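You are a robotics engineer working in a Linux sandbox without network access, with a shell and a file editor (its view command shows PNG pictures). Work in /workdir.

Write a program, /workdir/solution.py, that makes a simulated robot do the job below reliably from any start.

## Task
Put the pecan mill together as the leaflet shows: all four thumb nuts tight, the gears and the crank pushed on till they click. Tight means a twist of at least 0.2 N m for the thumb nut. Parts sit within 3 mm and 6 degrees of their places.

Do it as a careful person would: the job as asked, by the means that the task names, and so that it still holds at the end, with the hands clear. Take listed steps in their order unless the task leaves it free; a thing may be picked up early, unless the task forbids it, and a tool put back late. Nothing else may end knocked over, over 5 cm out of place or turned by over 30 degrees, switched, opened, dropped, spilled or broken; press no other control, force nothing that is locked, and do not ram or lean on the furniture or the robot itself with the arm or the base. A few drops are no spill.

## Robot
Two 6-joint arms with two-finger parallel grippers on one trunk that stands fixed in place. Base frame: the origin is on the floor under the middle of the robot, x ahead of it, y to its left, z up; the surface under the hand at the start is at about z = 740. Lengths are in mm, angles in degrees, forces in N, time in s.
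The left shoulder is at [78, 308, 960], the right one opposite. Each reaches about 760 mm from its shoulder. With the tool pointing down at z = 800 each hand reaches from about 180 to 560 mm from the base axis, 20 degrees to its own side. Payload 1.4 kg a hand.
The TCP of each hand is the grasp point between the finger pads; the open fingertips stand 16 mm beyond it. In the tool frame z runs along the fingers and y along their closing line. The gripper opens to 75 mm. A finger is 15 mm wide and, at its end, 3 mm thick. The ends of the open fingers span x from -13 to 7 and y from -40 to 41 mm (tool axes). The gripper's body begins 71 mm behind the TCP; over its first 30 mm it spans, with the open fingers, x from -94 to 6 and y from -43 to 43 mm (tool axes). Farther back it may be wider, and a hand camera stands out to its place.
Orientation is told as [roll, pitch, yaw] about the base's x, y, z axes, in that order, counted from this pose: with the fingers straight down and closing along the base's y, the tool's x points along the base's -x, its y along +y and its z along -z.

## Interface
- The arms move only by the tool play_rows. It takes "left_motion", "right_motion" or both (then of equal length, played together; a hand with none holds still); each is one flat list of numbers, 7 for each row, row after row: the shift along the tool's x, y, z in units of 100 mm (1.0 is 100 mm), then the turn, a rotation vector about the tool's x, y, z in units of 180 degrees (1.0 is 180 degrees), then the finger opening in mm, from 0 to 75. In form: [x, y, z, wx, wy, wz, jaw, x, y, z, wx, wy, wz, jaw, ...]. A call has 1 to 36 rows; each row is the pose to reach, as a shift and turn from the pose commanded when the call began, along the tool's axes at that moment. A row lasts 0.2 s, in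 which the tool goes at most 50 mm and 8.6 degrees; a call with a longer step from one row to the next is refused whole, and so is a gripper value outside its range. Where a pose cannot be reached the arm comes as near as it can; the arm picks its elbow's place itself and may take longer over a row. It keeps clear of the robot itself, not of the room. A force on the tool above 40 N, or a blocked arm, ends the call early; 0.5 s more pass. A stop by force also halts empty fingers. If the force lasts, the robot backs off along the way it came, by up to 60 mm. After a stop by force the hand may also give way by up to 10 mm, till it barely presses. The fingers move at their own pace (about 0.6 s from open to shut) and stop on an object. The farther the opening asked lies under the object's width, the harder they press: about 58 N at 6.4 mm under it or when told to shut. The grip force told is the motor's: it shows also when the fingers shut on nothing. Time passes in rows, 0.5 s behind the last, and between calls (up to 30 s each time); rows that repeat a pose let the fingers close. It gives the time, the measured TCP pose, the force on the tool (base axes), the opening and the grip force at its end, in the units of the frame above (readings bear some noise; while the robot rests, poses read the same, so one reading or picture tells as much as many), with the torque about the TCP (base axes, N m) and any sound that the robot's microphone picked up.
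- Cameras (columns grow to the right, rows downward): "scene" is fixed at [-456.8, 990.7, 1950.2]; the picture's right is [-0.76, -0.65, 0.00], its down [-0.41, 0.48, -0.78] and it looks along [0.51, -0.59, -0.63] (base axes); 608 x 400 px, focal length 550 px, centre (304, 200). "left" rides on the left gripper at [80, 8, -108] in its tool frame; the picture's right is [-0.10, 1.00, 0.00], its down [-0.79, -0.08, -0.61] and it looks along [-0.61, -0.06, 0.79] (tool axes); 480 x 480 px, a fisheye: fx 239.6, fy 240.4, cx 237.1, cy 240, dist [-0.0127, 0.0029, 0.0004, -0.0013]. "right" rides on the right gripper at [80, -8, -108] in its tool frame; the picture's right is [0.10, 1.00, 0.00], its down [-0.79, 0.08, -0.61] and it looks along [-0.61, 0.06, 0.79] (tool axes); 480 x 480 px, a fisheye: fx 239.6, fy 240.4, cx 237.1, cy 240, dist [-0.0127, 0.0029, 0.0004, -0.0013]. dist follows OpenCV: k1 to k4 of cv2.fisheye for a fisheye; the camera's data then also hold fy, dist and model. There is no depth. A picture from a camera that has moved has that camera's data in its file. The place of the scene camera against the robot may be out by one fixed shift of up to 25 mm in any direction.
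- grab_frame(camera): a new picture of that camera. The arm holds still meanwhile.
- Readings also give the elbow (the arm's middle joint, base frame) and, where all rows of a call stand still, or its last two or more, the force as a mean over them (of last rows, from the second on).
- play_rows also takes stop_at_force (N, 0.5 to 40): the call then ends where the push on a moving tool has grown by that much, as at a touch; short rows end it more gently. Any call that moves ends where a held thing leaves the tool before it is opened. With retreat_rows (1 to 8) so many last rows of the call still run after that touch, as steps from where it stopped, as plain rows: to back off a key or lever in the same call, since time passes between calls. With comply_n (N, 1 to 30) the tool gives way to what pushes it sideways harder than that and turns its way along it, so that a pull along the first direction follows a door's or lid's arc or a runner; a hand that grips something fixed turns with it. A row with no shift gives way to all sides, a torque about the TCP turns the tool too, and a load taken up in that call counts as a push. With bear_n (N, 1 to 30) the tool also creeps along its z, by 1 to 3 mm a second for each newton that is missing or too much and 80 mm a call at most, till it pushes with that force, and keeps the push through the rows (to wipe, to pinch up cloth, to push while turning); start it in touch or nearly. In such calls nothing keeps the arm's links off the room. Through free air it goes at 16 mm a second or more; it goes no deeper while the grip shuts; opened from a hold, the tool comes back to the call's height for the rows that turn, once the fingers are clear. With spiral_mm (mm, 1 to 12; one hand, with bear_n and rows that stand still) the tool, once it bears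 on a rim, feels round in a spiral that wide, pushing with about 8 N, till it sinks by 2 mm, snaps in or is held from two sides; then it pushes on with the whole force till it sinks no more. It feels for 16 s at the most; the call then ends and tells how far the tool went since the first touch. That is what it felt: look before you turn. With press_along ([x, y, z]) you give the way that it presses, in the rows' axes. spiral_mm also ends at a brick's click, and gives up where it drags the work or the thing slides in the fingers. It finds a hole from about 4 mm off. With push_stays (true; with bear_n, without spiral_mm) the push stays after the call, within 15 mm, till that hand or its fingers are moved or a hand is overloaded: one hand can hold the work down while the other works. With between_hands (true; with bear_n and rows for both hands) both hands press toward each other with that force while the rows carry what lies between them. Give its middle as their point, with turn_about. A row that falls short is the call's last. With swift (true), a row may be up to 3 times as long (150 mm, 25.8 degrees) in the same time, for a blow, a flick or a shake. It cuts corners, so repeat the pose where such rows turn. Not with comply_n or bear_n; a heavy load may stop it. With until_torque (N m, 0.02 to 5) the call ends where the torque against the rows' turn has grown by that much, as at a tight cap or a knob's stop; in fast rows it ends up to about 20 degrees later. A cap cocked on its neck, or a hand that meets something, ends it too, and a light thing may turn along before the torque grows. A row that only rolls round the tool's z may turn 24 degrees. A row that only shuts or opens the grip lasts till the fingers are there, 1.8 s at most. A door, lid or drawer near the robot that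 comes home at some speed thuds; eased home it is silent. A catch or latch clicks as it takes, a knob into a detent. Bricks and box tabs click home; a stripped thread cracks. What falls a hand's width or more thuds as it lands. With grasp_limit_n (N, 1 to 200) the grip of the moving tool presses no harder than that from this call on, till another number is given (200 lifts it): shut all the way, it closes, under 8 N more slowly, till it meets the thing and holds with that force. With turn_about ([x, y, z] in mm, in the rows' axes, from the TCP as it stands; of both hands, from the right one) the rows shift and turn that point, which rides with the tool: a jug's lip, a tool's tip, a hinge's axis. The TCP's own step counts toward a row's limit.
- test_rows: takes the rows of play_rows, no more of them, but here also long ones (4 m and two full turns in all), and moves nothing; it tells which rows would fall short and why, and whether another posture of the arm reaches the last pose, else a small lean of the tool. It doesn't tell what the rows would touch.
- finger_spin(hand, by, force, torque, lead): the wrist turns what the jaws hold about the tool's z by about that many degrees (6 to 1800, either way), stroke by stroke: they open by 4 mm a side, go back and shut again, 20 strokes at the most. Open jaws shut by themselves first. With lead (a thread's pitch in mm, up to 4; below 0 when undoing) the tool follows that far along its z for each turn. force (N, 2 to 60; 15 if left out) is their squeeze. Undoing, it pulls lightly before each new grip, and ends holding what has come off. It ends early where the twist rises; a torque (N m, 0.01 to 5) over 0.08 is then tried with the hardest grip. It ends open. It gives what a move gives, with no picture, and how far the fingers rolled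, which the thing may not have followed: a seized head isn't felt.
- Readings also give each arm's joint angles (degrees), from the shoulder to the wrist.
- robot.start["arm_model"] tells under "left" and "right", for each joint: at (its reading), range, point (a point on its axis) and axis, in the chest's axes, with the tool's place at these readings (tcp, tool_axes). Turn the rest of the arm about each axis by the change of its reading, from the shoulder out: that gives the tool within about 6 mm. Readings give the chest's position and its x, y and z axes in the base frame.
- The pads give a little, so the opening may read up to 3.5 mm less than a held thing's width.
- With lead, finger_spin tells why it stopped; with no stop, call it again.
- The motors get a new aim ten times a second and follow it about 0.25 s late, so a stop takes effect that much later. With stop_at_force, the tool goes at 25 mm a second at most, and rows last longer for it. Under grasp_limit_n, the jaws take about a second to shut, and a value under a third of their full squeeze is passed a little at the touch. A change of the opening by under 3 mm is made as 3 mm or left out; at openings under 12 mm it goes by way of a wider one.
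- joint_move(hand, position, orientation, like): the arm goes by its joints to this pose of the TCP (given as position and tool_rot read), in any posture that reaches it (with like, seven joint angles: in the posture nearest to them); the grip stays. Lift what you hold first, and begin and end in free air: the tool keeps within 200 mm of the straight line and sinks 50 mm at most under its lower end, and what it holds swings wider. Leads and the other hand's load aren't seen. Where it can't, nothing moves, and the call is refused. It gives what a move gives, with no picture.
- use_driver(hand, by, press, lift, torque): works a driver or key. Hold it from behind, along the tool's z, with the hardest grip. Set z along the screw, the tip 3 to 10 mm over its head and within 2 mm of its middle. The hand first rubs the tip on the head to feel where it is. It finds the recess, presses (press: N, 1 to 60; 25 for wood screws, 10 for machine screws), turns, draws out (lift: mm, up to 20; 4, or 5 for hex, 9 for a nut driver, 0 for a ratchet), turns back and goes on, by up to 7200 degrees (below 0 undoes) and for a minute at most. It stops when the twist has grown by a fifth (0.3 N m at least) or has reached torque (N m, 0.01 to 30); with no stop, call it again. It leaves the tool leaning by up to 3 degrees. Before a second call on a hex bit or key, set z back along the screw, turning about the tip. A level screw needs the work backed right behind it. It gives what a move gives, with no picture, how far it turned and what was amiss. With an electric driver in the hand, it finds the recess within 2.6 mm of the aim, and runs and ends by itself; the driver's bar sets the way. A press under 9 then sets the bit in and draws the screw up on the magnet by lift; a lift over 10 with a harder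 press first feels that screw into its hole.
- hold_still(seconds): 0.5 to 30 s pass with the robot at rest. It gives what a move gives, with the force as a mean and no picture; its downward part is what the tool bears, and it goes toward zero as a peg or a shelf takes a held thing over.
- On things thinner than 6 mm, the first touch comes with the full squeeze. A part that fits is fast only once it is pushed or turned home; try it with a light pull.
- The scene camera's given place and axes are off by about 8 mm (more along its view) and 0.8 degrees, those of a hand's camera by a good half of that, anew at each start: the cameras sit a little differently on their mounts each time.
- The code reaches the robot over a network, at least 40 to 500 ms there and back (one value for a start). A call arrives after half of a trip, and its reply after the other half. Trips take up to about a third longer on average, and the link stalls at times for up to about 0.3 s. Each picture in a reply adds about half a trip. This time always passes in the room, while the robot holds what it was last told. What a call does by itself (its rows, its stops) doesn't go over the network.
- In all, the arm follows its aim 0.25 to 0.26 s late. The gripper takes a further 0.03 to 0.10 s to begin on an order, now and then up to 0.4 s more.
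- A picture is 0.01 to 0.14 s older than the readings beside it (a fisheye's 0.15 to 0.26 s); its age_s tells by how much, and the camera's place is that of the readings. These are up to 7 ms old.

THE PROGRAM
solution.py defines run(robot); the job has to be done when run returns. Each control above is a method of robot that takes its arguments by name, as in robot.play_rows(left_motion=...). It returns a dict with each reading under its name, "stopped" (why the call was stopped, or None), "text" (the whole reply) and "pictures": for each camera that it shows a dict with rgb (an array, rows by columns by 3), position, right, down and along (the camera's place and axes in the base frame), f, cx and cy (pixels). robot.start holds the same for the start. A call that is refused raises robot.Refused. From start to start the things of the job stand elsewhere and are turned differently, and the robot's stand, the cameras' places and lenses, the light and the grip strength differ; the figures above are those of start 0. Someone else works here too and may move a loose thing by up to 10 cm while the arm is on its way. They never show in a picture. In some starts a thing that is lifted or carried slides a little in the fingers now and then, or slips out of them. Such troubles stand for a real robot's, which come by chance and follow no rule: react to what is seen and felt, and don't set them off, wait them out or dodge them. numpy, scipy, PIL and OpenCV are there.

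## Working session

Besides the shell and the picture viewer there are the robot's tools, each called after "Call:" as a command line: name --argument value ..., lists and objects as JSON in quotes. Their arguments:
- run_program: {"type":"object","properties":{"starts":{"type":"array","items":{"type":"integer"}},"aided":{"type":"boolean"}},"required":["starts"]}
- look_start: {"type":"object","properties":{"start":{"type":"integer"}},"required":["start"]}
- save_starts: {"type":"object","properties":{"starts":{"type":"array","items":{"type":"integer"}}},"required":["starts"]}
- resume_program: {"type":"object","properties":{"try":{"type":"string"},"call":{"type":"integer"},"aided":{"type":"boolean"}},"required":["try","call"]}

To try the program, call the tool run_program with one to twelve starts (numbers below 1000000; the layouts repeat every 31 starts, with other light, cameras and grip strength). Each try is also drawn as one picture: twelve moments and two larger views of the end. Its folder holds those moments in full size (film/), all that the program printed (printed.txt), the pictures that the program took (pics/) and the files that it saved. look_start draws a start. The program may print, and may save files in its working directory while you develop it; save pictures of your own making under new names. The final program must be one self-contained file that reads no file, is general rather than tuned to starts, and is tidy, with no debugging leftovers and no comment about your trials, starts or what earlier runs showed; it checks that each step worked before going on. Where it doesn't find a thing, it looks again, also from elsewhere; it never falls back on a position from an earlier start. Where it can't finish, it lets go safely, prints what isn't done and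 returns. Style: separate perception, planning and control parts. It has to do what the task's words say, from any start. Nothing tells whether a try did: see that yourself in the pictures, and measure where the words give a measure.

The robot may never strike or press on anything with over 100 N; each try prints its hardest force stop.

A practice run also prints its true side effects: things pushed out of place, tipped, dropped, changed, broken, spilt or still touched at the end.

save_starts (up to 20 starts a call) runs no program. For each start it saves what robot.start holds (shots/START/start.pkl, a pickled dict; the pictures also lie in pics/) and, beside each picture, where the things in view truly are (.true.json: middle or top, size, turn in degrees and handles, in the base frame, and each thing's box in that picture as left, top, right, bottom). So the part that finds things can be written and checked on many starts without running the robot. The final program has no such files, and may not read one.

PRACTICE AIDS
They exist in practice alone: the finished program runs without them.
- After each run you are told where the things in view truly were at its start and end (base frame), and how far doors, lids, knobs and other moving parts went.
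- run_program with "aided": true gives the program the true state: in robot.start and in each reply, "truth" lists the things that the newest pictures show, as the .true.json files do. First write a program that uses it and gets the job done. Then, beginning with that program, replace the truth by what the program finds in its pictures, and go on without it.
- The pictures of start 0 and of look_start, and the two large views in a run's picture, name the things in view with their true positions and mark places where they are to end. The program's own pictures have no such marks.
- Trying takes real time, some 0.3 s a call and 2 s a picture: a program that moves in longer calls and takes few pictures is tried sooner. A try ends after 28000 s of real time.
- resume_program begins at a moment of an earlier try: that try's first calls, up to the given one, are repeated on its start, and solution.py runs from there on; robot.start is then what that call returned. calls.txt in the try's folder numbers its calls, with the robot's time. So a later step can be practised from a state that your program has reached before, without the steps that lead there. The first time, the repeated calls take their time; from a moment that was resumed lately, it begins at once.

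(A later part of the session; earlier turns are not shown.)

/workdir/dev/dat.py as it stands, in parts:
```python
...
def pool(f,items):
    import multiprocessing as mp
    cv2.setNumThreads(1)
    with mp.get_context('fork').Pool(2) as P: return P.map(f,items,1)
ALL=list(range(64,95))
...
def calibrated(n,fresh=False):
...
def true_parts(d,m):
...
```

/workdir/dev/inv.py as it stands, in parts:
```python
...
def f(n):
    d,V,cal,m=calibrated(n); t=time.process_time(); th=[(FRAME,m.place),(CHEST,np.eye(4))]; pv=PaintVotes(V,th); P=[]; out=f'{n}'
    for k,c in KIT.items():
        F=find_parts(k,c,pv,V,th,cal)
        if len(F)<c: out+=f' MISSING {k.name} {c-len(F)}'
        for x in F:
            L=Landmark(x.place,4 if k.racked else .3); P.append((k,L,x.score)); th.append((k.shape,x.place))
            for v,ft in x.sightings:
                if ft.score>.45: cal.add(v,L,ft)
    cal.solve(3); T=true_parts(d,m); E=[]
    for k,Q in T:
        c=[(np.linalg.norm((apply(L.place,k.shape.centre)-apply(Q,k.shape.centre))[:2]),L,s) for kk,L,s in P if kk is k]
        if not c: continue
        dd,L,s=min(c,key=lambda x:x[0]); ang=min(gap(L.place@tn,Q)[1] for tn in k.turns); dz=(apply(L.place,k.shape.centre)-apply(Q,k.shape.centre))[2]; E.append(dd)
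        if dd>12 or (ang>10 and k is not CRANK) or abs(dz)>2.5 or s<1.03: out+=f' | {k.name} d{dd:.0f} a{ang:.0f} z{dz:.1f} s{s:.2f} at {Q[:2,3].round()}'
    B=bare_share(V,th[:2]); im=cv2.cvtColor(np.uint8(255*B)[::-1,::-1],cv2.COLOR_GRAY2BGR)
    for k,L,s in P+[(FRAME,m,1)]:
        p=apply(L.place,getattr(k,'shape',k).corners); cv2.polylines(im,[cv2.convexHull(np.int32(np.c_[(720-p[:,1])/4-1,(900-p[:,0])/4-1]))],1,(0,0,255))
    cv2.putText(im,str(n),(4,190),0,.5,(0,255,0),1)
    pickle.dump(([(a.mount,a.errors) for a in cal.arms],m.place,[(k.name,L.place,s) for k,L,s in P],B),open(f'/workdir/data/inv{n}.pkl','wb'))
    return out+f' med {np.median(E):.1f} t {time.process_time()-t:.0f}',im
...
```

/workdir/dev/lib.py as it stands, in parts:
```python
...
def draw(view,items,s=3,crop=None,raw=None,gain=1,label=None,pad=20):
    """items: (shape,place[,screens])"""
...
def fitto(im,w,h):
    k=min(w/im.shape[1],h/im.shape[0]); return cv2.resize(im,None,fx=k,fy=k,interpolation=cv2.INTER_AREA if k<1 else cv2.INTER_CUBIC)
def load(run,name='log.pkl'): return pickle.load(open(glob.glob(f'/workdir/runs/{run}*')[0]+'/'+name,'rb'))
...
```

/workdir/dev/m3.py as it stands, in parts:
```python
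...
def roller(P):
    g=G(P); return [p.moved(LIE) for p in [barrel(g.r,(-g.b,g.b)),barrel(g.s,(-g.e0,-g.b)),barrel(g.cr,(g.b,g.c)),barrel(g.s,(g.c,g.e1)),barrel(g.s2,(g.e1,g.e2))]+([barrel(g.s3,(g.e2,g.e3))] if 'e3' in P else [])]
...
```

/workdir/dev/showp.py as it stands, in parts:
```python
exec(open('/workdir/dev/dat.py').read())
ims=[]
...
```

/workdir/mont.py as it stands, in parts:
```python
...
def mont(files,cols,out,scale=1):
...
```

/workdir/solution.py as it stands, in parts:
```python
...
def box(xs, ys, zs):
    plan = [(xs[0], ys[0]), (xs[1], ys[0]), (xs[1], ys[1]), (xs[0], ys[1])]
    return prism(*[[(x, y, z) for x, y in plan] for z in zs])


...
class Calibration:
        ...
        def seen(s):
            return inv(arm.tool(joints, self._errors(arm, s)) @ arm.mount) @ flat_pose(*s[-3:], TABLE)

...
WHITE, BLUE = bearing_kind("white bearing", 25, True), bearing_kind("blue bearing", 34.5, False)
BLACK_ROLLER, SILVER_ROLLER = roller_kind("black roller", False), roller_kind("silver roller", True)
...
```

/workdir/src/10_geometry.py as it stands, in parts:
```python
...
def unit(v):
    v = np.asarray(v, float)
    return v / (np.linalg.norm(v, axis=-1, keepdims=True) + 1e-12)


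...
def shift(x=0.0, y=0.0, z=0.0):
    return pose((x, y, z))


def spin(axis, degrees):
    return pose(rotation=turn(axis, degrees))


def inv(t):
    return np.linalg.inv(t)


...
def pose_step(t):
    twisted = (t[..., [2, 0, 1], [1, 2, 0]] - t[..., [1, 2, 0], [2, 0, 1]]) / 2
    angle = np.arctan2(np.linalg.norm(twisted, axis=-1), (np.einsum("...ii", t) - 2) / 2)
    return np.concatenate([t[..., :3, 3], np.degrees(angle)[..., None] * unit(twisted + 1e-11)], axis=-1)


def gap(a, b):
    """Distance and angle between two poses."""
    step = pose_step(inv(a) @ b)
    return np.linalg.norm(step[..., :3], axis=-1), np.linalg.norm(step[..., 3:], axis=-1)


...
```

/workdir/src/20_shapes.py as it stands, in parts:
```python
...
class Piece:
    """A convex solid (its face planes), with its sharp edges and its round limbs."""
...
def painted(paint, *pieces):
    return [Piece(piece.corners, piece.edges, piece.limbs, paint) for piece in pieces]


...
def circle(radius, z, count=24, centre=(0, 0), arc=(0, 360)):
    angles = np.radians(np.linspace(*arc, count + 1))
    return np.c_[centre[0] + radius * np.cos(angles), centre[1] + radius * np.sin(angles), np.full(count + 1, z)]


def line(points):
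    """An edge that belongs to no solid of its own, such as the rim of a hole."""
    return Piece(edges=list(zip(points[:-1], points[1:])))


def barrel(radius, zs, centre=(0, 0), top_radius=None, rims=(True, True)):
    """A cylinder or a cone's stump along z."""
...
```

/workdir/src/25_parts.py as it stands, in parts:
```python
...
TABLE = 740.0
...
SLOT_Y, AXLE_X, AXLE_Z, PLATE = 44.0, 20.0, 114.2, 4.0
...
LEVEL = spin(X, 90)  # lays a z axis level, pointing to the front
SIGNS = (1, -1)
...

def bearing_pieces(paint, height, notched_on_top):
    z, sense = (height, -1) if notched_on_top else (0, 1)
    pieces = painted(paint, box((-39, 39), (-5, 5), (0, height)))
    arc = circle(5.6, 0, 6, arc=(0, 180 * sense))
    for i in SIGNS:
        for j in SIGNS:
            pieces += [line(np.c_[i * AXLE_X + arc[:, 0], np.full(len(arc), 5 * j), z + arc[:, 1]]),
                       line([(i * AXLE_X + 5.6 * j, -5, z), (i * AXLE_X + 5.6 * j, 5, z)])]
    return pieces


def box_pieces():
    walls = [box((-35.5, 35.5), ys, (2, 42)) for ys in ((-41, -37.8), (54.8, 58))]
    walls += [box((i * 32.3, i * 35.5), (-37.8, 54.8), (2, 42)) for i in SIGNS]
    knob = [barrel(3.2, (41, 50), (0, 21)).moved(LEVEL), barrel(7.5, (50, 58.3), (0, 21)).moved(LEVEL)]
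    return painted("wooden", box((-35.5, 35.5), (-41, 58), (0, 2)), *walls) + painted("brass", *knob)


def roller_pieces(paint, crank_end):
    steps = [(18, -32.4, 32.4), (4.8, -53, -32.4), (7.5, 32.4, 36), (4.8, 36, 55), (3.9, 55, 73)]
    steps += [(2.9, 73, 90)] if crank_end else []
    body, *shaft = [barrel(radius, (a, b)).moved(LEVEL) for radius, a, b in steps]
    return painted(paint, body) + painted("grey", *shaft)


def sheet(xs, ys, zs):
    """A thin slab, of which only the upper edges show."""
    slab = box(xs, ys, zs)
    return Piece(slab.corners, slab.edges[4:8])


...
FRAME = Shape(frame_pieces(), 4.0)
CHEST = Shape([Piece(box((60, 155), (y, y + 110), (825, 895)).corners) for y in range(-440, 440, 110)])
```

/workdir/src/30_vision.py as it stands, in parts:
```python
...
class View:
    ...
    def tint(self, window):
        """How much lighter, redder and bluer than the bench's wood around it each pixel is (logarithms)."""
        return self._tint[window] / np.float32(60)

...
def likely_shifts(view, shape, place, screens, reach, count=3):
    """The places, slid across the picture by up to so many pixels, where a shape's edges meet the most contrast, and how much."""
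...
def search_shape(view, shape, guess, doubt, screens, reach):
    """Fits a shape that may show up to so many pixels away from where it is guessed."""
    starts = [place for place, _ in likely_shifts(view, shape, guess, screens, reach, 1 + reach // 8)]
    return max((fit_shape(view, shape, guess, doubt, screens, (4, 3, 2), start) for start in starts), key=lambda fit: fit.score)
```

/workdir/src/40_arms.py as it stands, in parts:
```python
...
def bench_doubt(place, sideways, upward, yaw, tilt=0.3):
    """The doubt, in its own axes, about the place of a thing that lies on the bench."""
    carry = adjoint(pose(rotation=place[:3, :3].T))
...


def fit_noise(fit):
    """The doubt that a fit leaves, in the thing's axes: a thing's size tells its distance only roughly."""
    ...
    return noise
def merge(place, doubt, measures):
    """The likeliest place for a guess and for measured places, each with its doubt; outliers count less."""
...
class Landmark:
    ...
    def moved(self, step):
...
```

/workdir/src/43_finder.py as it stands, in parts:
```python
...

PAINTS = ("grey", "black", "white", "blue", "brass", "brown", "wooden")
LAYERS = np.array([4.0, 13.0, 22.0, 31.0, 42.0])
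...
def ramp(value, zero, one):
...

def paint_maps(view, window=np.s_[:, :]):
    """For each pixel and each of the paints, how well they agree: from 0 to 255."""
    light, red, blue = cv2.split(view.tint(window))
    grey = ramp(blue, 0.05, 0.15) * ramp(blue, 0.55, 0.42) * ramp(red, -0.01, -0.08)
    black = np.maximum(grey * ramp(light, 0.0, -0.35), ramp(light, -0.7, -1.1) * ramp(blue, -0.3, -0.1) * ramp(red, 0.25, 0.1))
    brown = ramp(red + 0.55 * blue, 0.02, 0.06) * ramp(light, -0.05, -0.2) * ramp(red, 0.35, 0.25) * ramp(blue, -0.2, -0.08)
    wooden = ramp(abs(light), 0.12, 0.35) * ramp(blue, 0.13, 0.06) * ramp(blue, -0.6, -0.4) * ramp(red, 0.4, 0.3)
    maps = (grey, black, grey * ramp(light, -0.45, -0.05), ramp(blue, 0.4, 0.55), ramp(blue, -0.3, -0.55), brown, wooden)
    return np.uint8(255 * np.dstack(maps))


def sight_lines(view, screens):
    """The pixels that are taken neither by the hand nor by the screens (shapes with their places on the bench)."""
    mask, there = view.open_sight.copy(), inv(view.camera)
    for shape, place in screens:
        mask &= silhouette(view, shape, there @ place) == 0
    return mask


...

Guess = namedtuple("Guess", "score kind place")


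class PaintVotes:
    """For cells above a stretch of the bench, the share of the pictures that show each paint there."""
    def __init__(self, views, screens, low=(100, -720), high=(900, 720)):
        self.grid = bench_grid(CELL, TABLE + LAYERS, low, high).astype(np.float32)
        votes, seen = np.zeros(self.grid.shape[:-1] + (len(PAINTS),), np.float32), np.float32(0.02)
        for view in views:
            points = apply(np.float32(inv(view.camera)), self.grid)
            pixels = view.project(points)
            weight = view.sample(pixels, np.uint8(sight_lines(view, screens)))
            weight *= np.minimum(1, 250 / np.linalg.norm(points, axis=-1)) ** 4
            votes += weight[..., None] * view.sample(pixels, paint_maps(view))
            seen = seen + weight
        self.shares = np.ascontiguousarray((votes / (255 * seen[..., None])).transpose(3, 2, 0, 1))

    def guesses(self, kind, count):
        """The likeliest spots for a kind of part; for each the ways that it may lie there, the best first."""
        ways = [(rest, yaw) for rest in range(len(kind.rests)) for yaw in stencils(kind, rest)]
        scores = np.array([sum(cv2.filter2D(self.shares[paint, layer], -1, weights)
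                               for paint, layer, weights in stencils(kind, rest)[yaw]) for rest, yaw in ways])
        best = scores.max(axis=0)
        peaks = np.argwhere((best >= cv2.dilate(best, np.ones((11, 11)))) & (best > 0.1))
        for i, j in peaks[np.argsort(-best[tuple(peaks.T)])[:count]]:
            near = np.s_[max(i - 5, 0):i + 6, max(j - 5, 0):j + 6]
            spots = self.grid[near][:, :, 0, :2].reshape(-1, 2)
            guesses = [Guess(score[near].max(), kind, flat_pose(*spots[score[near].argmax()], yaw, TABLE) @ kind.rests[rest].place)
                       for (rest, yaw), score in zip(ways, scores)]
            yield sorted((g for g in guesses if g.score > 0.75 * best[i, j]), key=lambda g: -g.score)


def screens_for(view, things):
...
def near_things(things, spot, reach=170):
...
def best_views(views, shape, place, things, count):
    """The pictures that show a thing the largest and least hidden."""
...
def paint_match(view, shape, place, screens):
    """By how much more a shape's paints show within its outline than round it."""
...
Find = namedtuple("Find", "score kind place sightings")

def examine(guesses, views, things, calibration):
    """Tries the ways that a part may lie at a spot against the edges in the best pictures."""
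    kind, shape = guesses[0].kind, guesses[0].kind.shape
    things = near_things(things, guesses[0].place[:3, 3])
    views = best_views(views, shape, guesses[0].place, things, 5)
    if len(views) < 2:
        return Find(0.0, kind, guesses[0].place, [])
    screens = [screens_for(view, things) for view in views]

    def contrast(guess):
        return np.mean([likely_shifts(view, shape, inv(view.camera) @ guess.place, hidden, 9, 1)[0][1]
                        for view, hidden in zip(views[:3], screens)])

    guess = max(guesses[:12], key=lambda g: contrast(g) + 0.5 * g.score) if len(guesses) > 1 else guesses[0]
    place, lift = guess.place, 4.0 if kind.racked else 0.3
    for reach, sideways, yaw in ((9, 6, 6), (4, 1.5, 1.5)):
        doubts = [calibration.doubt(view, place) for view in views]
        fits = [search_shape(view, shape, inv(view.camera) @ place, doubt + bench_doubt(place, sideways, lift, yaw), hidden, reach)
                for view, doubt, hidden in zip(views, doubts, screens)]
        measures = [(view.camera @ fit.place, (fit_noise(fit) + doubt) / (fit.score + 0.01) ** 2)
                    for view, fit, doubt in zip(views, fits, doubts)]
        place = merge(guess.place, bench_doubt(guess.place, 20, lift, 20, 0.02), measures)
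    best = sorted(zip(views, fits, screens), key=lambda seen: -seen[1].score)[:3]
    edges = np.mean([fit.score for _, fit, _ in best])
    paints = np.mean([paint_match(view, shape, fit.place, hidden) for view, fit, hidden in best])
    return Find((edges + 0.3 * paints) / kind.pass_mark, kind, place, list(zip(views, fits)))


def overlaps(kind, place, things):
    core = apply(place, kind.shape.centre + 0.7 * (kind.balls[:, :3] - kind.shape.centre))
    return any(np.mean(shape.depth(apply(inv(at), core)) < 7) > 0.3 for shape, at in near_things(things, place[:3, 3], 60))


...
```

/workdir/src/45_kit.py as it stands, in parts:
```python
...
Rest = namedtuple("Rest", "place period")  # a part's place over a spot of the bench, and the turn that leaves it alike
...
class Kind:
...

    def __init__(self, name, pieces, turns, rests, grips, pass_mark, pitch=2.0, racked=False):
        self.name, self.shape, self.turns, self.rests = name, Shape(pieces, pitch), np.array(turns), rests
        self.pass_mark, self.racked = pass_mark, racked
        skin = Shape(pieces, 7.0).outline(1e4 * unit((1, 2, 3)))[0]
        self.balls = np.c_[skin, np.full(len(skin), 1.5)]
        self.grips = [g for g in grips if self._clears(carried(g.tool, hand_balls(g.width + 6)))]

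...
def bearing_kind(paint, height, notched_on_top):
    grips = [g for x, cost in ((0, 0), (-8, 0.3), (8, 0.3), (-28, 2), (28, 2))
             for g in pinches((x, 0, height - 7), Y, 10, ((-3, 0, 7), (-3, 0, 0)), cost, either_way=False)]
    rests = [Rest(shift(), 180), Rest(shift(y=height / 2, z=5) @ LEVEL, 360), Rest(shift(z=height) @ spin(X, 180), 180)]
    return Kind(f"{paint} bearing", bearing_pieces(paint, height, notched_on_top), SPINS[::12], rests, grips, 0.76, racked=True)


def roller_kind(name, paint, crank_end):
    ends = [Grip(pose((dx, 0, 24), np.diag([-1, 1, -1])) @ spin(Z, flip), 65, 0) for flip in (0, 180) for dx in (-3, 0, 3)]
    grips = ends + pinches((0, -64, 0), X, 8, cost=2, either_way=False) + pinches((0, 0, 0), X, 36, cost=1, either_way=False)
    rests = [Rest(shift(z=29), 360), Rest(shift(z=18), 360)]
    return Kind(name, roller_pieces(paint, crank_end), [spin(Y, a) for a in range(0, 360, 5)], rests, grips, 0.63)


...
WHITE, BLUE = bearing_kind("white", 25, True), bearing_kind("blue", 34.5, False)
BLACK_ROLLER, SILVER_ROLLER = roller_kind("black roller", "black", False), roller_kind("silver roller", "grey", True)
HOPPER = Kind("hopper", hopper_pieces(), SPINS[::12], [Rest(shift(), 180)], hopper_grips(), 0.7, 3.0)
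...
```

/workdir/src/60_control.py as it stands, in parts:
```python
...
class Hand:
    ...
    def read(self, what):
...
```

View /workdir/v/a.jpg

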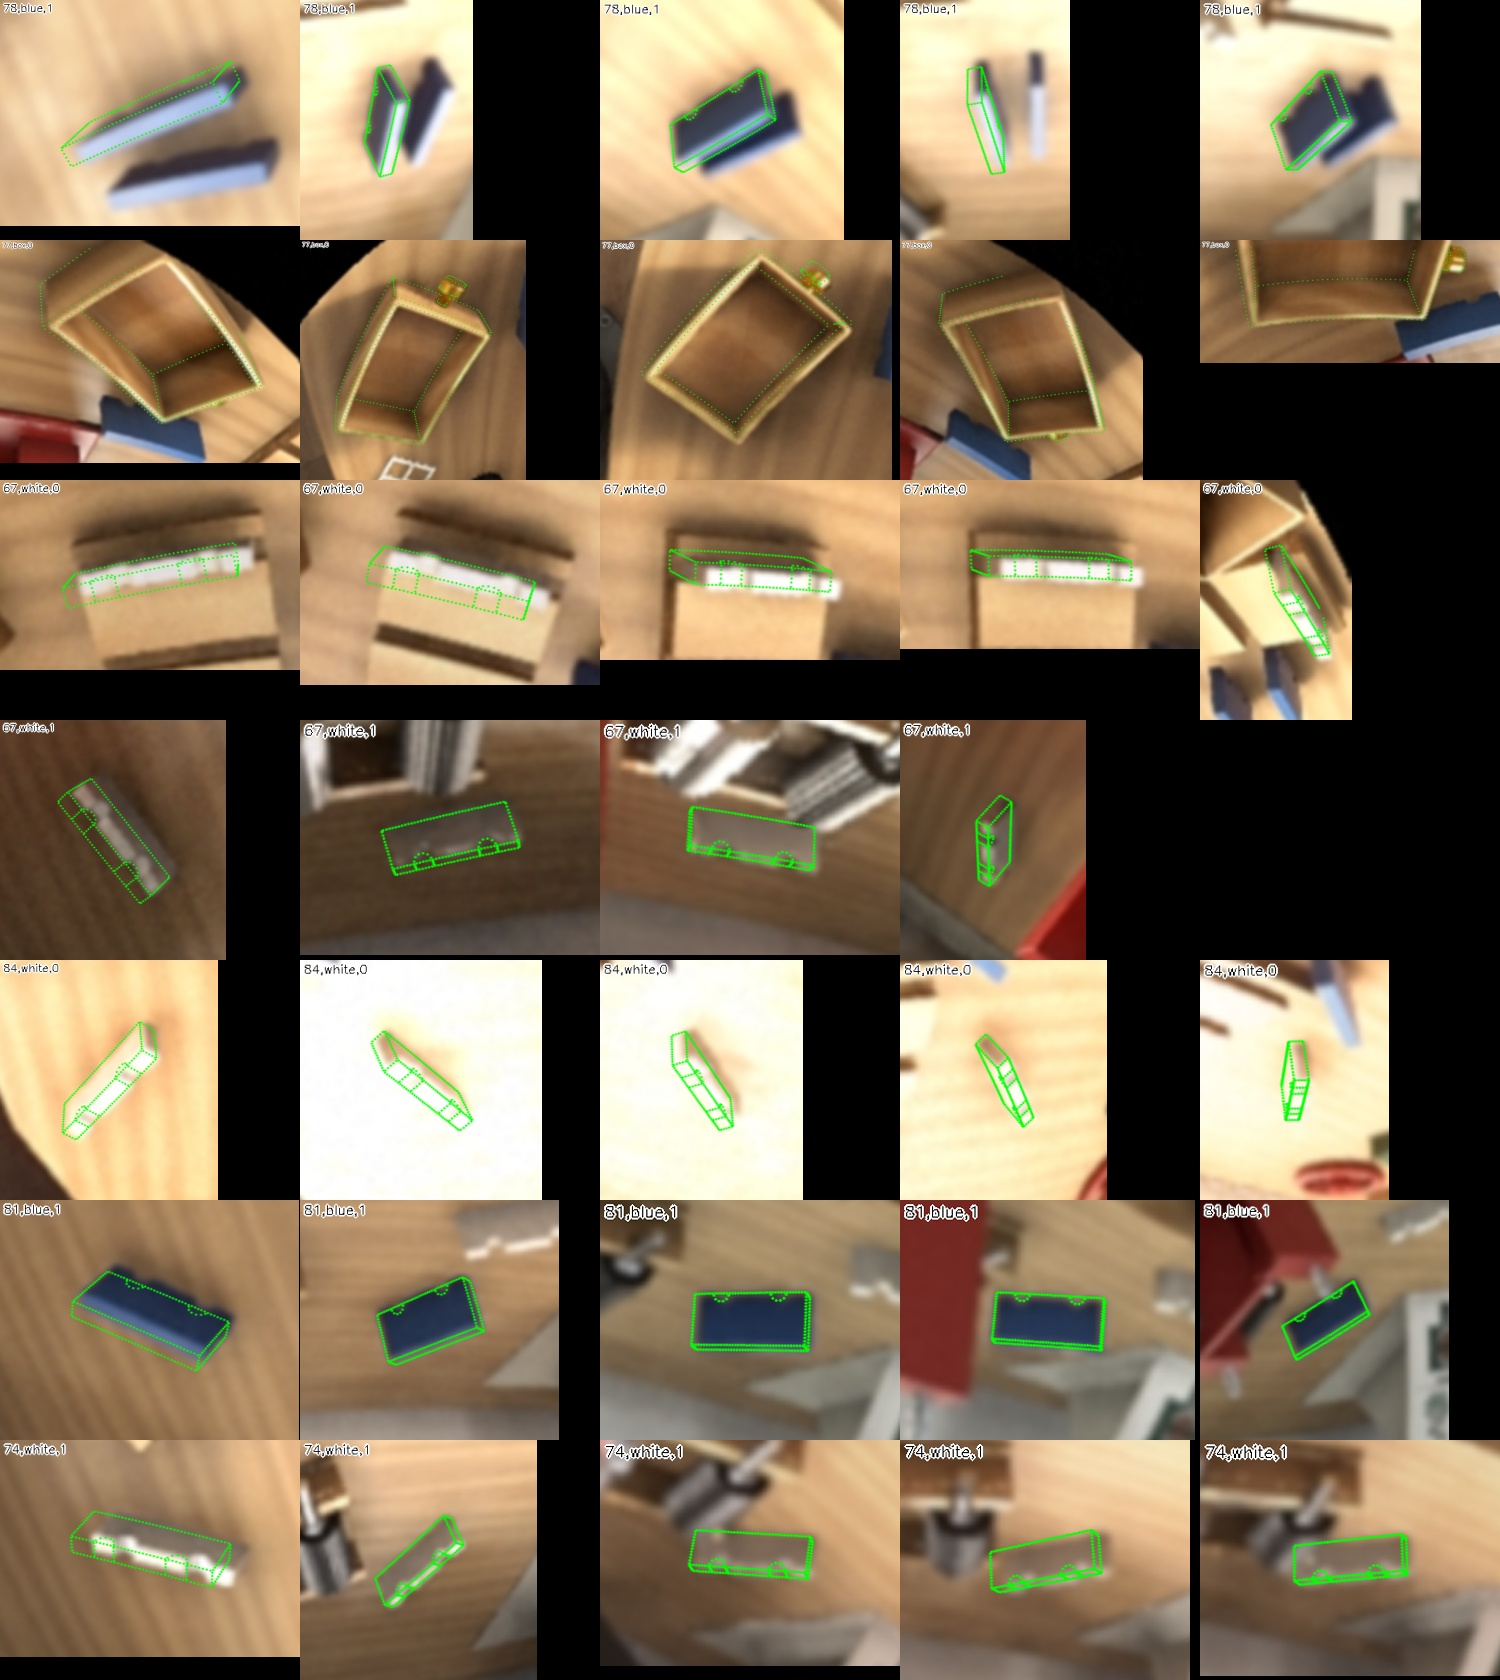

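```bash
cd /workdir; python3 - <<'E'
s=open('src/43_finder.py').read()
a=s.index('def paint_maps'); b=s.index('def sight_lines')
s=s[:a]+'''def paint_maps(view, window=np.s_[:, :]):
    """For each pixel and each of the paints, how well they agree: from 0 to 255."""
    light, red, blue = cv2.split(view.tint(window))
    rgb = np.float32(view.rgb[window]) + 8
    bluish = np.maximum(ramp(blue, 0.4, 0.55), ramp(rgb[..., 2] / rgb[..., 0], 1.1, 1.3) * ramp(red, -0.15, -0.25))
    grey = ramp(blue, 0.05, 0.15) * ramp(blue, 0.55, 0.42) * ramp(red, -0.01, -0.08)
    black = np.maximum(grey * ramp(light, 0.0, -0.35), ramp(light, -0.7, -1.1) * ramp(blue, -0.3, -0.1) * ramp(red, 0.25, 0.1))
    white = ramp(blue, 0.02, 0.11) * (1 - bluish) * ramp(red, 0.01, -0.05) * ramp(light, -0.7, -0.25)
    brown = ramp(red + 0.55 * blue, 0.02, 0.06) * ramp(light, -0.05, -0.2) * ramp(red, 0.35, 0.25) * ramp(blue, -0.2, -0.08)
    wooden = ramp(abs(light), 0.12, 0.35) * ramp(blue, 0.13, 0.06) * ramp(blue, -0.6, -0.4) * ramp(red, 0.4, 0.3)
    return np.uint8(255 * np.dstack([grey, grey, black, white, bluish, ramp(blue, -0.3, -0.55), brown, wooden]))


'''+s[b:]
s=s.replace('PAINTS = ("grey", ','PAINTS = ("grey", "silver", ')
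s=s.replace('"score kind place")\n\n\nclass','"score kind place usual")\n\n\nclass').replace('''yaw, TABLE) @ kind.rests[rest].place)
''','''yaw, TABLE) @ kind.rests[rest].place,
                             rest == 0)
''')
s=s.replace("np.minimum(1, 250 / np.linalg.norm(points, axis=-1)) ** 4","(250 / np.linalg.norm(points, axis=-1)) ** 4").replace("np.ones((11, 11)))) & (best > 0.1))","np.ones((9, 9)))) & (best > 0.1))").replace("max(i - 5, 0):i + 6, max(j - 5, 0):j + 6","max(i - 4, 0):i + 5, max(j - 4, 0):j + 5").replace("g.score > 0.75 * best","g.score > 0.7 * best")
a=s.index('def examine'); b=s.index('def overlaps')
s=s[:a]+'''def measure(kind, start, views, screens, calibration):
    """Fits a lying part in several pictures at once, and rates how well it matches them: above 1 is a match."""
    shape, place = kind.shape, start
    doubts = [calibration.doubt(view, start) for view in views]
    for reach, sideways, yaw in ((9, 6, 6), (4, 1.5, 1.5)):
        loose = bench_doubt(place, sideways, min(sideways, kind.lift), yaw)
        fits = [search_shape(view, shape, inv(view.camera) @ place, doubt + loose, hidden, reach)
                for view, doubt, hidden in zip(views, doubts, screens)]
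        measures = [(view.camera @ fit.place, (fit_noise(fit) + doubt) / (fit.score + 0.01) ** 2)
                    for view, fit, doubt in zip(views, fits, doubts)]
        place = merge(start, bench_doubt(start, 20, kind.lift, 20, 0.02), measures)
        if np.mean(sorted(fit.score for fit in fits)[-3:]) < 0.55 * kind.pass_mark:
            return Find(0.0, kind, start, [])
    best = sorted(zip(views, fits, screens), key=lambda seen: -seen[1].score)[:3]
    score = np.mean([fit.score + 0.3 * paint_match(view, shape, fit.place, hidden) for view, fit, hidden in best])
    return Find(score / kind.pass_mark, kind, place, list(zip(views, fits)))


def examine(guesses, views, things, calibration):
    """Tries the ways that a part may lie at a spot against the edges in the best pictures."""
    kind, spot = guesses[0].kind, guesses[0].place
    things = near_things(things, spot[:3, 3])
    views = best_views(views, kind.shape, spot, things, 5)
    if len(views) < 2:
        return Find(0.0, kind, spot, [])
    screens = [screens_for(view, things) for view in views]

    def promise(guess):
        return 0.5 * guess.score + 0.05 * guess.usual + np.mean([
            likely_shifts(view, kind.shape, inv(view.camera) @ guess.place, hidden, 9, 1)[0][1]
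            for view, hidden in zip(views[:3], screens)])

    rivals, finds = sorted(guesses[:14], key=promise, reverse=True) if len(guesses) > 1 else guesses, []
    while rivals and len(finds) < 3 and (not finds or finds[0][0].score > 0):
        finds.append((measure(kind, rivals[0].place, views, screens, calibration), rivals[0]))
        rivals = [g for g in rivals if gap(g.place, finds[-1][1].place @ kind.turns)[1].min() > 40]
    return max(finds, key=lambda tried: tried[0].score * (1 + 0.04 * tried[1].usual) + 0.3 * tried[1].score)[0]


'''+s[b:]
open('src/43_finder.py','w').write(s)
s=open('src/25_parts.py').read()
a=s.index('def bearing_pieces'); b=s.index('def box_pieces')
s=s[:a]+'''def bearing_pieces(paint, height, notched_on_top):
    notched, plain, sense = (height, 0, -1) if notched_on_top else (0, height, 1)
    arcs = [circle(5.6, 0, 6, (x, notched), (0, 180 * sense))[:, :2] for x in (AXLE_X, -AXLE_X)]
    face = np.vstack([(-39, plain), (39, plain), (39, notched), *arcs, (-39, notched), (-39, plain)])
    edges = [line(np.insert(face, 1, y, axis=1)) for y in (-5, 5)]
    edges += [line([(x, -5, z), (x, 5, z)]) for x, z in face[:-1] if abs(z - notched) < 0.1 or z == plain]
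    return [Piece(box((-39, 39), (-5, 5), (0, height)).corners, paint=paint)] + edges


'''+s[b:]
open('src/25_parts.py','w').write(s)
s=open('src/45_kit.py').read()
s=s.replace("racked=False","lift=0.3").replace("self.pass_mark, self.racked = pass_mark, racked","self.pass_mark, self.lift = pass_mark, lift").replace("racked=True","lift=3.0")
s=s.replace("    rests = [Rest(shift(z=29), 360), Rest(shift(z=18), 360)]\n","").replace("range(0, 360, 5)], rests, grips, 0.63)","range(0, 360, 5)], [Rest(shift(z=29), 360)],\n                grips, 0.63, lift=4.0)").replace('"silver roller", "grey"','"silver roller", "silver"')
open('src/45_kit.py','w').write(s)
s=open('src/10_geometry.py').read()
s=s.replace('''    angle = np.arctan2(np.linalg.norm(twisted, axis=-1), (np.einsum("...ii", t) - 2) / 2)
    return np.concatenate([t[..., :3, 3], np.degrees(angle)[..., None] * unit(twisted + 1e-11)], axis=-1)''','''    angle = np.arctan2(np.linalg.norm(twisted, axis=-1), (np.einsum("...ii", t) - 2) / 2)
    return np.concatenate([t[..., :3, 3], np.degrees(angle)[..., None] * unit(twisted + 1e-9)], axis=-1)''')
open('src/10_geometry.py','w').write(s)
E
sed -i 's/Landmark(x.place,4 if k.racked else .3)/Landmark(x.place,k.lift)/; s/abs(dz)>2.5/abs(dz)>4/' dev/inv.py; python3 - <<'E'
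import pickle,glob
S={}
for f in glob.glob('/workdir/data/[0-9]*.pkl'):
    for t in pickle.load(open(f,'rb'))['things']: S.setdefault(t['name'],t)
for k in S.values(): print(k)
E
time python3 dev/inv.py
```

```text
{'name': 'mill frame', 'centre': [572.0, 85.0, 824.0], 'size': [202.0, 142.0, 169.0], 'yaw': -7.0, 'tilt': 0, 'foot_top_z': [740.0, 909.0]}
{'name': 'catch box', 'centre': [366.0, 182.0, 762.0], 'size': [71.0, 116.0, 44.0], 'yaw': 134.0, 'tilt': 0, 'foot_top_z': [740.0, 784.0]}
{'name': 'white bearing', 'centre': [527.0, 256.0, 752.0], 'size': [78.0, 10.0, 25.0], 'yaw': 162.0, 'tilt': 0, 'foot_top_z': [740.0, 765.0]}
{'name': 'blue bearing', 'centre': [544.0, 326.0, 757.0], 'size': [78.0, 10.0, 34.0], 'yaw': -6.0, 'tilt': 0, 'foot_top_z': [740.0, 775.0]}
{'name': 'black roller', 'centre': [700.0, 360.0, 769.0], 'size': [36.0, 36.0, 126.0], 'yaw': -95.0, 'tilt': 90, 'foot_top_z': [748.0, 789.0]}
{'name': 'silver roller', 'centre': [686.0, 293.0, 769.0], 'size': [36.0, 36.0, 143.0], 'yaw': -95.0, 'tilt': 90, 'foot_top_z': [748.0, 789.0]}
{'name': 'hopper', 'centre': [600.0, -105.0, 770.0], 'size': [176.0, 106.0, 60.0], 'yaw': -90.0, 'tilt': 0, 'foot_top_z': [740.0, 800.0]}
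{'name': 'finger guard', 'centre': [483.0, -161.0, 762.0], 'size': [50.0, 50.0, 45.0], 'yaw': -157.0, 'tilt': 0, 'foot_top_z': [740.0, 785.0]}
{'name': 'hopper lid', 'centre': [611.0, -310.0, 758.0], 'size': [82.0, 82.0, 36.0], 'yaw': 166.0, 'tilt': 0, 'foot_top_z': [740.0, 776.0]}
{'name': 'black gear', 'centre': [381.0, -171.0, 750.0], 'size': [39.0, 39.0, 20.0], 'yaw': 133.0, 'tilt': 0, 'foot_top_z': [740.0, 760.0]}
{'name': 'brass gear', 'centre': [429.0, -319.0, 750.0], 'size': [39.0, 39.0, 20.0], 'yaw': -10.0, 'tilt': 0, 'foot_top_z': [740.0, 760.0]}
{'name': 'crank', 'centre': [466.0, -88.0, 751.0], 'size': [22.0, 79.0, 46.0], 'yaw': 56.0, 'tilt': 85, 'foot_top_z': [736.0, 767.0]}
{'name': 'thumb nut', 'centre': [428.0, 63.0, 748.0], 'size': [27.0, 27.0, 17.0], 'yaw': 101.0, 'tilt': 0, 'foot_top_z': [740.0, 757.0]}
{'name': 'tasting dish', 'centre': [260.0, -585.0, 749.0], 'size': [55.0, 55.0, 18.0], 'yaw': -90.0, 'tilt': 0, 'foot_top_z': [740.0, 758.0]}
{'name': 'bearing rack', 'centre': [305.0, 365.0, 747.0], 'size': [90.0, 182.0, 14.0], 'yaw': -90.0, 'tilt': 0, 'foot_top_z': [740.0, 754.0]}
{'name': 'leaflet', 'centre': [713.0, -246.0, 873.0], 'size': [420.0, 193.0, 265.0], 'yaw': -94.0, 'tilt': 0, 'foot_top_z': [740.0, 1005.0]}
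64 | white bearing d7 a180 z-1.3 s1.67 at [206. 467.] med 5.4 t 9
65 | black roller d15 a178 z-2.3 s1.31 at [631. 225.] med 3.5 t 9
66 | black roller d12 a179 z-0.4 s1.26 at [661. 278.] med 1.8 t 10
67 med 4.5 t 10
68 med 3.1 t 14
69 med 3.0 t 13
70 | black roller d16 a178 z-2.3 s1.30 at [708. 367.] med 2.6 t 11
71 | black roller d18 a179 z-3.6 s1.32 at [695. 297.] med 3.2 t 12
72 med 4.0 t 13
73 med 3.3 t 11
74 | black roller d13 a175 z0.7 s1.22 at [646. 384.] med 3.4 t 13
75 MISSING thumb nut 2 | black roller d15 a179 z-2.3 s1.31 at [720. 297.] | thumb nut d272 a6 z-0.1 s1.17 at [621.  89.] med 3.8 t 14
76 med 3.3 t 14
77 MISSING thumb nut 1 MISSING catch box 1 | black roller d15 a180 z-0.1 s1.27 at [643. 274.] | thumb nut d62 a3 z-0.0 s1.12 at [674.   2.] med 3.6 t 16
78 | white bearing d1 a180 z-2.2 s1.41 at [482. 265.] | white bearing d0 a180 z-1.3 s1.05 at [376. 218.] | black roller d16 a179 z-1.7 s1.22 at [683. 323.] med 2.0 t 15
79 med 3.9 t 11
80 med 4.8 t 11
81 | black roller d15 a180 z-1.4 s1.29 at [714. 306.] med 4.9 t 11
82 med 3.7 t 10
83 med 4.5 t 9
84 MISSING thumb nut 1 MISSING white bearing 2 med 4.1 t 11
85 | white bearing d7 a180 z-0.6 s1.56 at [325. 454.] med 4.7 t 9
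86 med 1.6 t 9
87 med 3.4 t 10
88 | catch box d2 a0 z-0.0 s1.01 at [376. 233.] | black roller d16 a179 z-0.9 s1.23 at [633. 299.] med 3.8 t 14
89 | white bearing d6 a180 z-1.0 s1.54 at [256. 427.] med 4.8 t 13
90 | black roller d3 a0 z-4.1 s1.34 at [480. 219.] med 4.6 t 12
91 | black roller d15 a179 z-4.1 s1.28 at [624. 351.] med 3.6 t 13
92 med 3.7 t 13
93 | white bearing d4 a180 z-2.2 s1.45 at [264. 262.] | black roller d18 a180 z-1.7 s1.38 at [563. 223.] med 4.2 t 15
94 | blue bearing d3 a180 z-2.4 s1.51 at [477. 400.] | black roller d18 a179 z-0.1 s1.31 at [710. 278.] med 2.1 t 12
real	3m11.782s
user	6m11.941s
sys	0m1.029s
```

```bash
cd /workdir; cat > /tmp/a.py <<'E'
exec(open('/workdir/dev/dat.py').read())
def f(n):
    d,V,cal,m=calibrated(n); A,_,P,_=pickle.load(open(f'/workdir/data/inv{n}.pkl','rb')); out=f'{n}'
    for a,(mo,e) in zip(cal.arms,A): a.errors=e
    th=[(FRAME,m.place),(CHEST,np.eye(4))]
    for k,Q in true_parts(d,m):
        if k is BLACK_ROLLER: alt=spin(Z,180)
        elif k is WHITE: alt=shift(z=25)@spin(X,180)
        else: continue
        vs=best_views(V,k.shape,Q,th,5); sc=[screens_for(v,th) for v in vs]; r=[]
        for T in (Q,Q@alt):
            F=measure(k,T,vs,sc,cal); S=sorted(zip(F.sightings,sc),key=lambda x:-x[0][1].score)[:3]
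            r.append((np.mean([x[1].score for x,_ in S]),np.mean([paint_match(x[0],k.shape,x[1].place,h) for x,h in S])) if S else (0,0))
        out+=f' | {k.name[:5]} {np.subtract(*r)}'
    return out
print('\n'.join(pool(f,ALL)))
E
time python3 /tmp/a.py
```

```text
64 | white [-0.02  0.07] | white [-0.06  0.  ] | black [0.03 0.06]
65 | white [ 0.02 -0.01] | white [-0. -0.] | black [-0.01 -0.06]
66 | white [-0.01  0.  ] | white [0.01 0.01] | black [-0.02  0.04]
67 | white [-0.01 -0.13] | white [ 0.07 -0.07] | black [0.02 0.18]
68 | white [ 0.03 -0.02] | white [0.03 0.  ] | black [ 0.01 -0.02]
69 | white [0.03 0.  ] | white [ 0.06 -0.01] | black [0.01 0.02]
70 | white [0.06 0.01] | white [0.01 0.01] | black [-0.01 -0.01]
71 | white [ 0.01 -0.01] | white [-0.   -0.05] | black [-0.04 -0.01]
72 | white [0.07 0.  ] | white [0.04 0.03] | black [-0.01 -0.  ]
73 | white [0.04 0.  ] | white [0.03 0.  ] | black [-0.01  0.03]
74 | white [-0.02  0.01] | white [0.07 0.01] | black [-0.04 -0.05]
75 | white [-0.04  0.01] | white [-0.    0.03] | black [-0.02  0.04]
76 | white [0.01 0.02] | white [0.09 0.02] | black [-0.03  0.02]
77 | white [0.09 0.  ] | white [0.07 0.1 ] | black [-0.02 -0.01]
78 | white [-0.09  0.  ] | white [ 0.03 -0.33] | black [-0.02 -0.07]
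79 | white [0.08 0.07] | white [0.01 0.02] | black [ 0.   -0.06]
80 | white [-0.03  0.02] | white [ 0.02 -0.05] | black [-0.02 -0.02]
81 | white [ 0.08 -0.  ] | white [ 0.04 -0.  ] | black [-0.02 -0.05]
82 | white [ 0.01 -0.1 ] | white [-0.01  0.01] | black [-0.01 -0.03]
83 | white [0.09 0.  ] | white [0.   0.01] | black [0.   0.02]
84 | white [0.01 0.  ] | white [0.05 0.  ] | black [-0.04  0.01]
85 | white [-0.1  0. ] | white [0.07 0.  ] | black [0.04 0.03]
86 | white [ 0.04 -0.  ] | white [0.04 0.  ] | black [-0.01 -0.04]
87 | white [ 0.07 -0.08] | white [0.05 0.07] | black [-0.02  0.05]
88 | white [0.06 0.01] | white [ 0.06 -0.  ] | black [-0.04 -0.04]
89 | white [0.08 0.  ] | white [-0.07 -0.04] | black [ 0.01 -0.01]
90 | white [0.01 0.01] | white [0.02 0.01] | black [0.05 0.11]
91 | white [0.03 0.02] | white [0.01 0.01] | black [-0.05 -0.01]
92 | white [ 0.08 -0.01] | white [0.01 0.02] | black [-0.03  0.09]
93 | white [-0.02  0.02] | white [0.02 0.  ] | black [-0.01 -0.02]
94 | white [0.01 0.02] | white [-0. -0.] | black [-0.04 -0.01]
real	0m34.356s
user	1m1.905s
sys	0m3.971s
```

```bash
cd /workdir; cat > /tmp/a.py <<'E'
exec(open('/workdir/dev/dat.py').read())
ims=[]
for n in (65,74,71,88):
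    d,V,cal,m=calibrated(n); A,_,P,_=pickle.load(open(f'/workdir/data/inv{n}.pkl','rb')); out=f'{n}'
    for a,(mo,e) in zip(cal.arms,A): a.errors=e
    th=[(FRAME,m.place),(CHEST,np.eye(4))]
    for k,Q in true_parts(d,m):
        if k is not BLACK_ROLLER: continue
        vs=best_views(V,k.shape,Q,th,5); sc=[screens_for(v,th) for v in vs]
        for T in (Q,Q@spin(Z,180)):
            F=measure(k,T,vs,sc,cal)
            for v,ft in F.sightings[:3]: ims.append(fitto(draw(v,[(k.shape,ft.place)],5,'auto',label=f'{n} {ft.score:.2f}',pad=10,gain=1.3),320,300))
mont(ims,6,'v/a.jpg')
E
time python3 /tmp/a.py
```

```text
real	0m5.476s
user	0m5.638s
sys	0m0.258s
```

View /workdir/v/a.jpg

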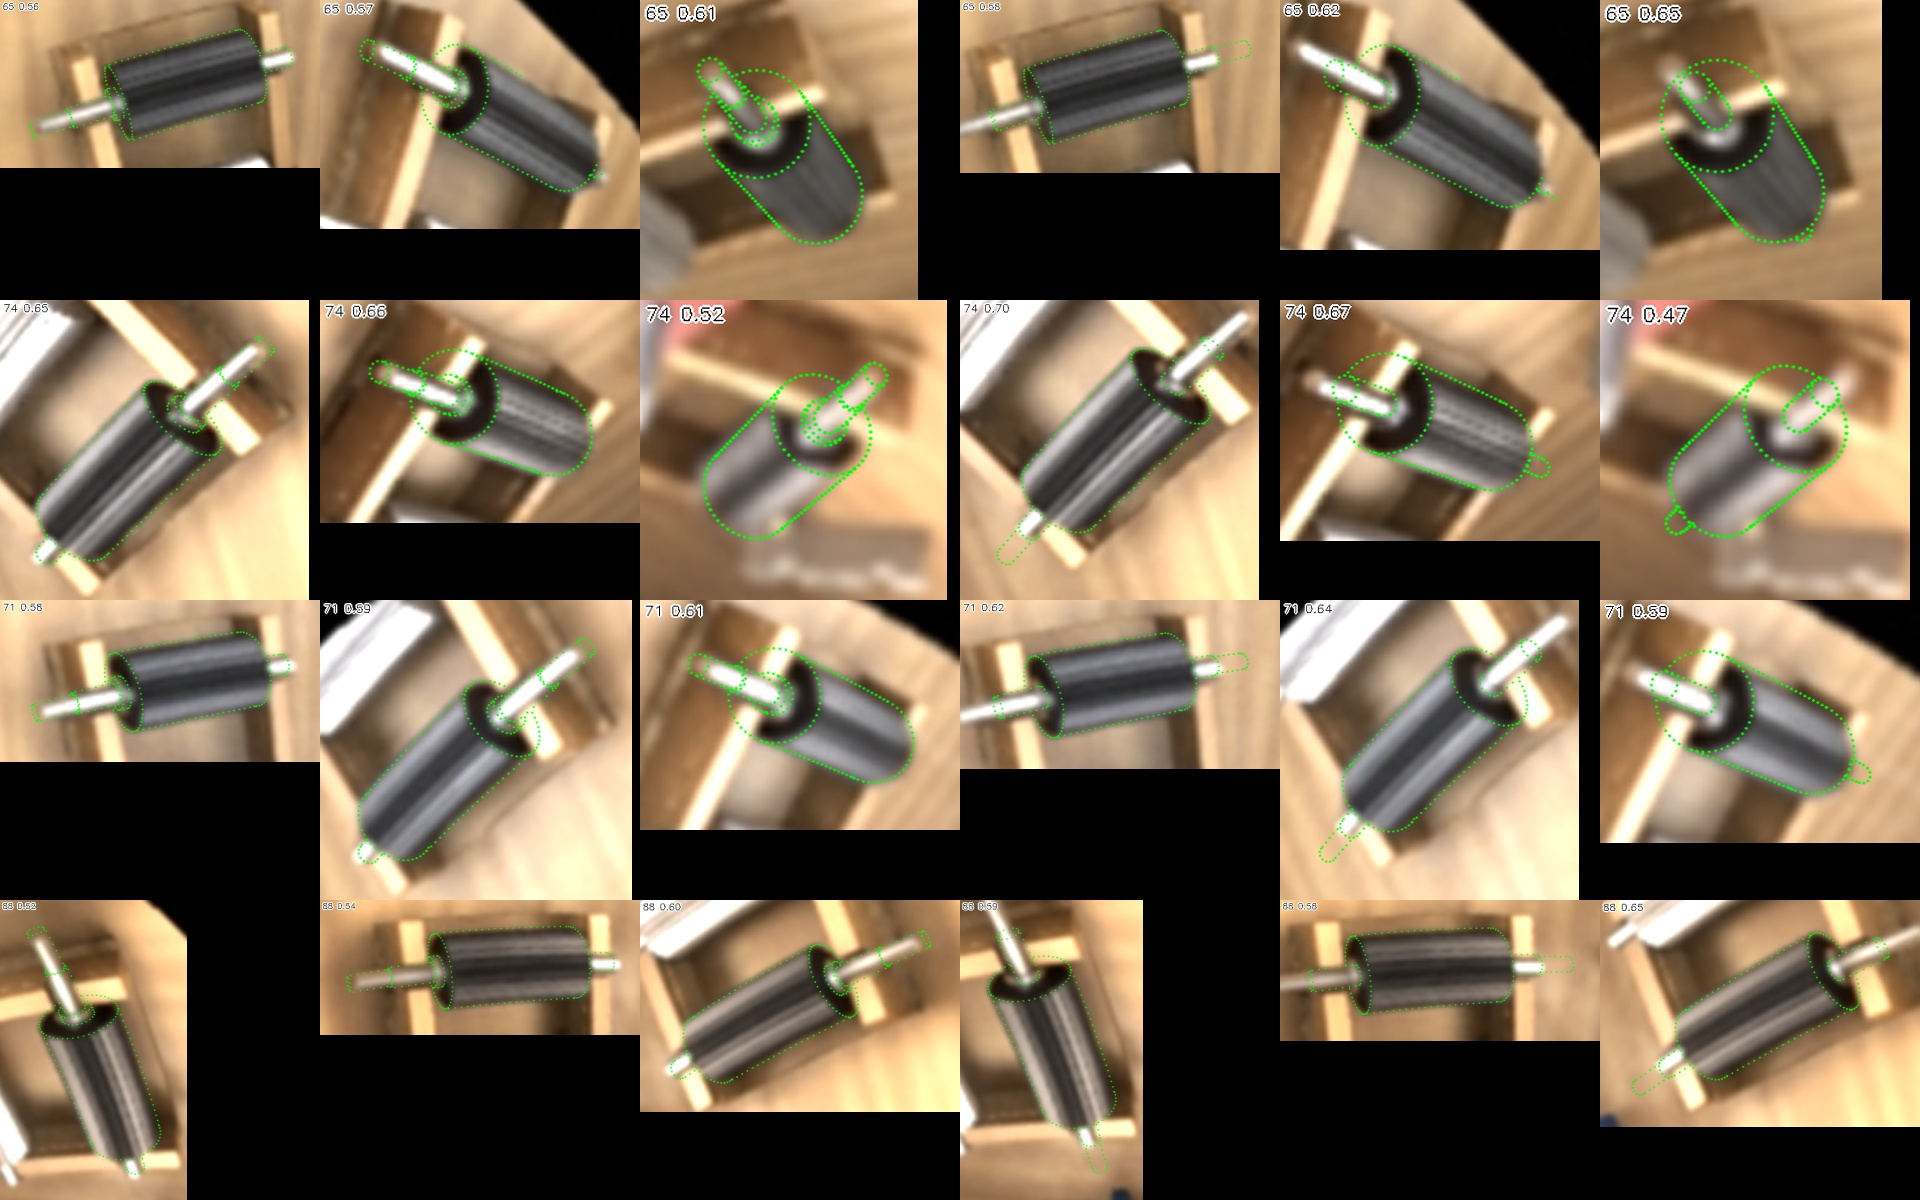

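```bash
cd /workdir; python3 - <<'E'
s=open('src/25_parts.py').read()
a=s.index('def roller_pieces'); b=s.index('def sheet')
s=s[:a]+'''def roller_pieces(paint, crank_end):
    shaft = [barrel(4.8, (-53, -32.4), rims=(True, False)), barrel(4.8, (32.4, 55), rims=(False, False)),
             barrel(3.9, (55, 73), rims=(False, not crank_end))] + [barrel(2.9, (73, 90), rims=(False, True))] * crank_end
    return [piece.moved(LEVEL) for piece in painted(paint, barrel(18, (-32.4, 32.4))) + painted("grey", *shaft)]


def cradle_pieces():
    """What the rollers lie on, in the axes of either roller."""
    return [box((-20, 20), (i * 38, i * 49), (-29, -3)) for i in SIGNS]


'''+s[b:]
open('src/25_parts.py','w').write(s)
s=open('src/45_kit.py').read()
s=s.replace(", Rest(shift(z=height) @ spin(X, 180), 180)]","]")
open('src/45_kit.py','w').write(s)
s=open('src/43_finder.py').read()
s=s.replace("tried[0].score * (1 + 0.04 * tried[1].usual) + 0.3 * tried[1].score)","tried[0].score * (1 + 0.04 * tried[1].usual))").replace("g.score > 0.7 * best","g.score > 0.6 * best").replace("guesses[:14]","guesses[:24]")
open('src/43_finder.py','w').write(s)
E
time python3 dev/inv.py
```

```text
64 | black roller d7 a0 z-4.6 s1.48 at [565. 301.] med 5.5 t 13
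65 | black roller d15 a180 z-4.3 s1.40 at [630. 225.] med 3.5 t 13
66 med 1.7 t 13
67 med 4.5 t 13
68 med 3.3 t 14
69 med 2.9 t 14
70 med 2.6 t 13
71 med 3.2 t 15
72 med 4.0 t 15
73 med 3.4 t 13
74 med 3.3 t 13
75 MISSING thumb nut 2 | thumb nut d272 a6 z-0.1 s1.17 at [621.  88.] med 3.8 t 13
76 med 3.3 t 11
77 MISSING thumb nut 1 MISSING catch box 1 | thumb nut d62 a3 z-0.0 s1.12 at [674.   2.] med 3.6 t 12
78 MISSING white bearing 1 | white bearing d117 a14 z-2.3 s1.30 at [376. 218.] med 2.1 t 14
79 med 3.8 t 10
80 med 4.9 t 14
81 med 4.9 t 13
82 med 3.6 t 12
83 med 4.4 t 11
84 MISSING thumb nut 1 MISSING white bearing 2 med 4.2 t 16
85 med 4.7 t 13
86 med 1.5 t 14
87 med 3.5 t 14
88 | catch box d2 a0 z-0.0 s1.01 at [376. 233.] med 3.7 t 16
89 med 5.0 t 15
90 med 4.4 t 12
91 med 3.5 t 12
92 med 3.7 t 10
93 med 3.5 t 11
94 | blue bearing d3 a180 z-2.4 s1.51 at [477. 400.] med 2.3 t 9
real	3m27.016s
user	6m44.137s
sys	0m1.326s
```

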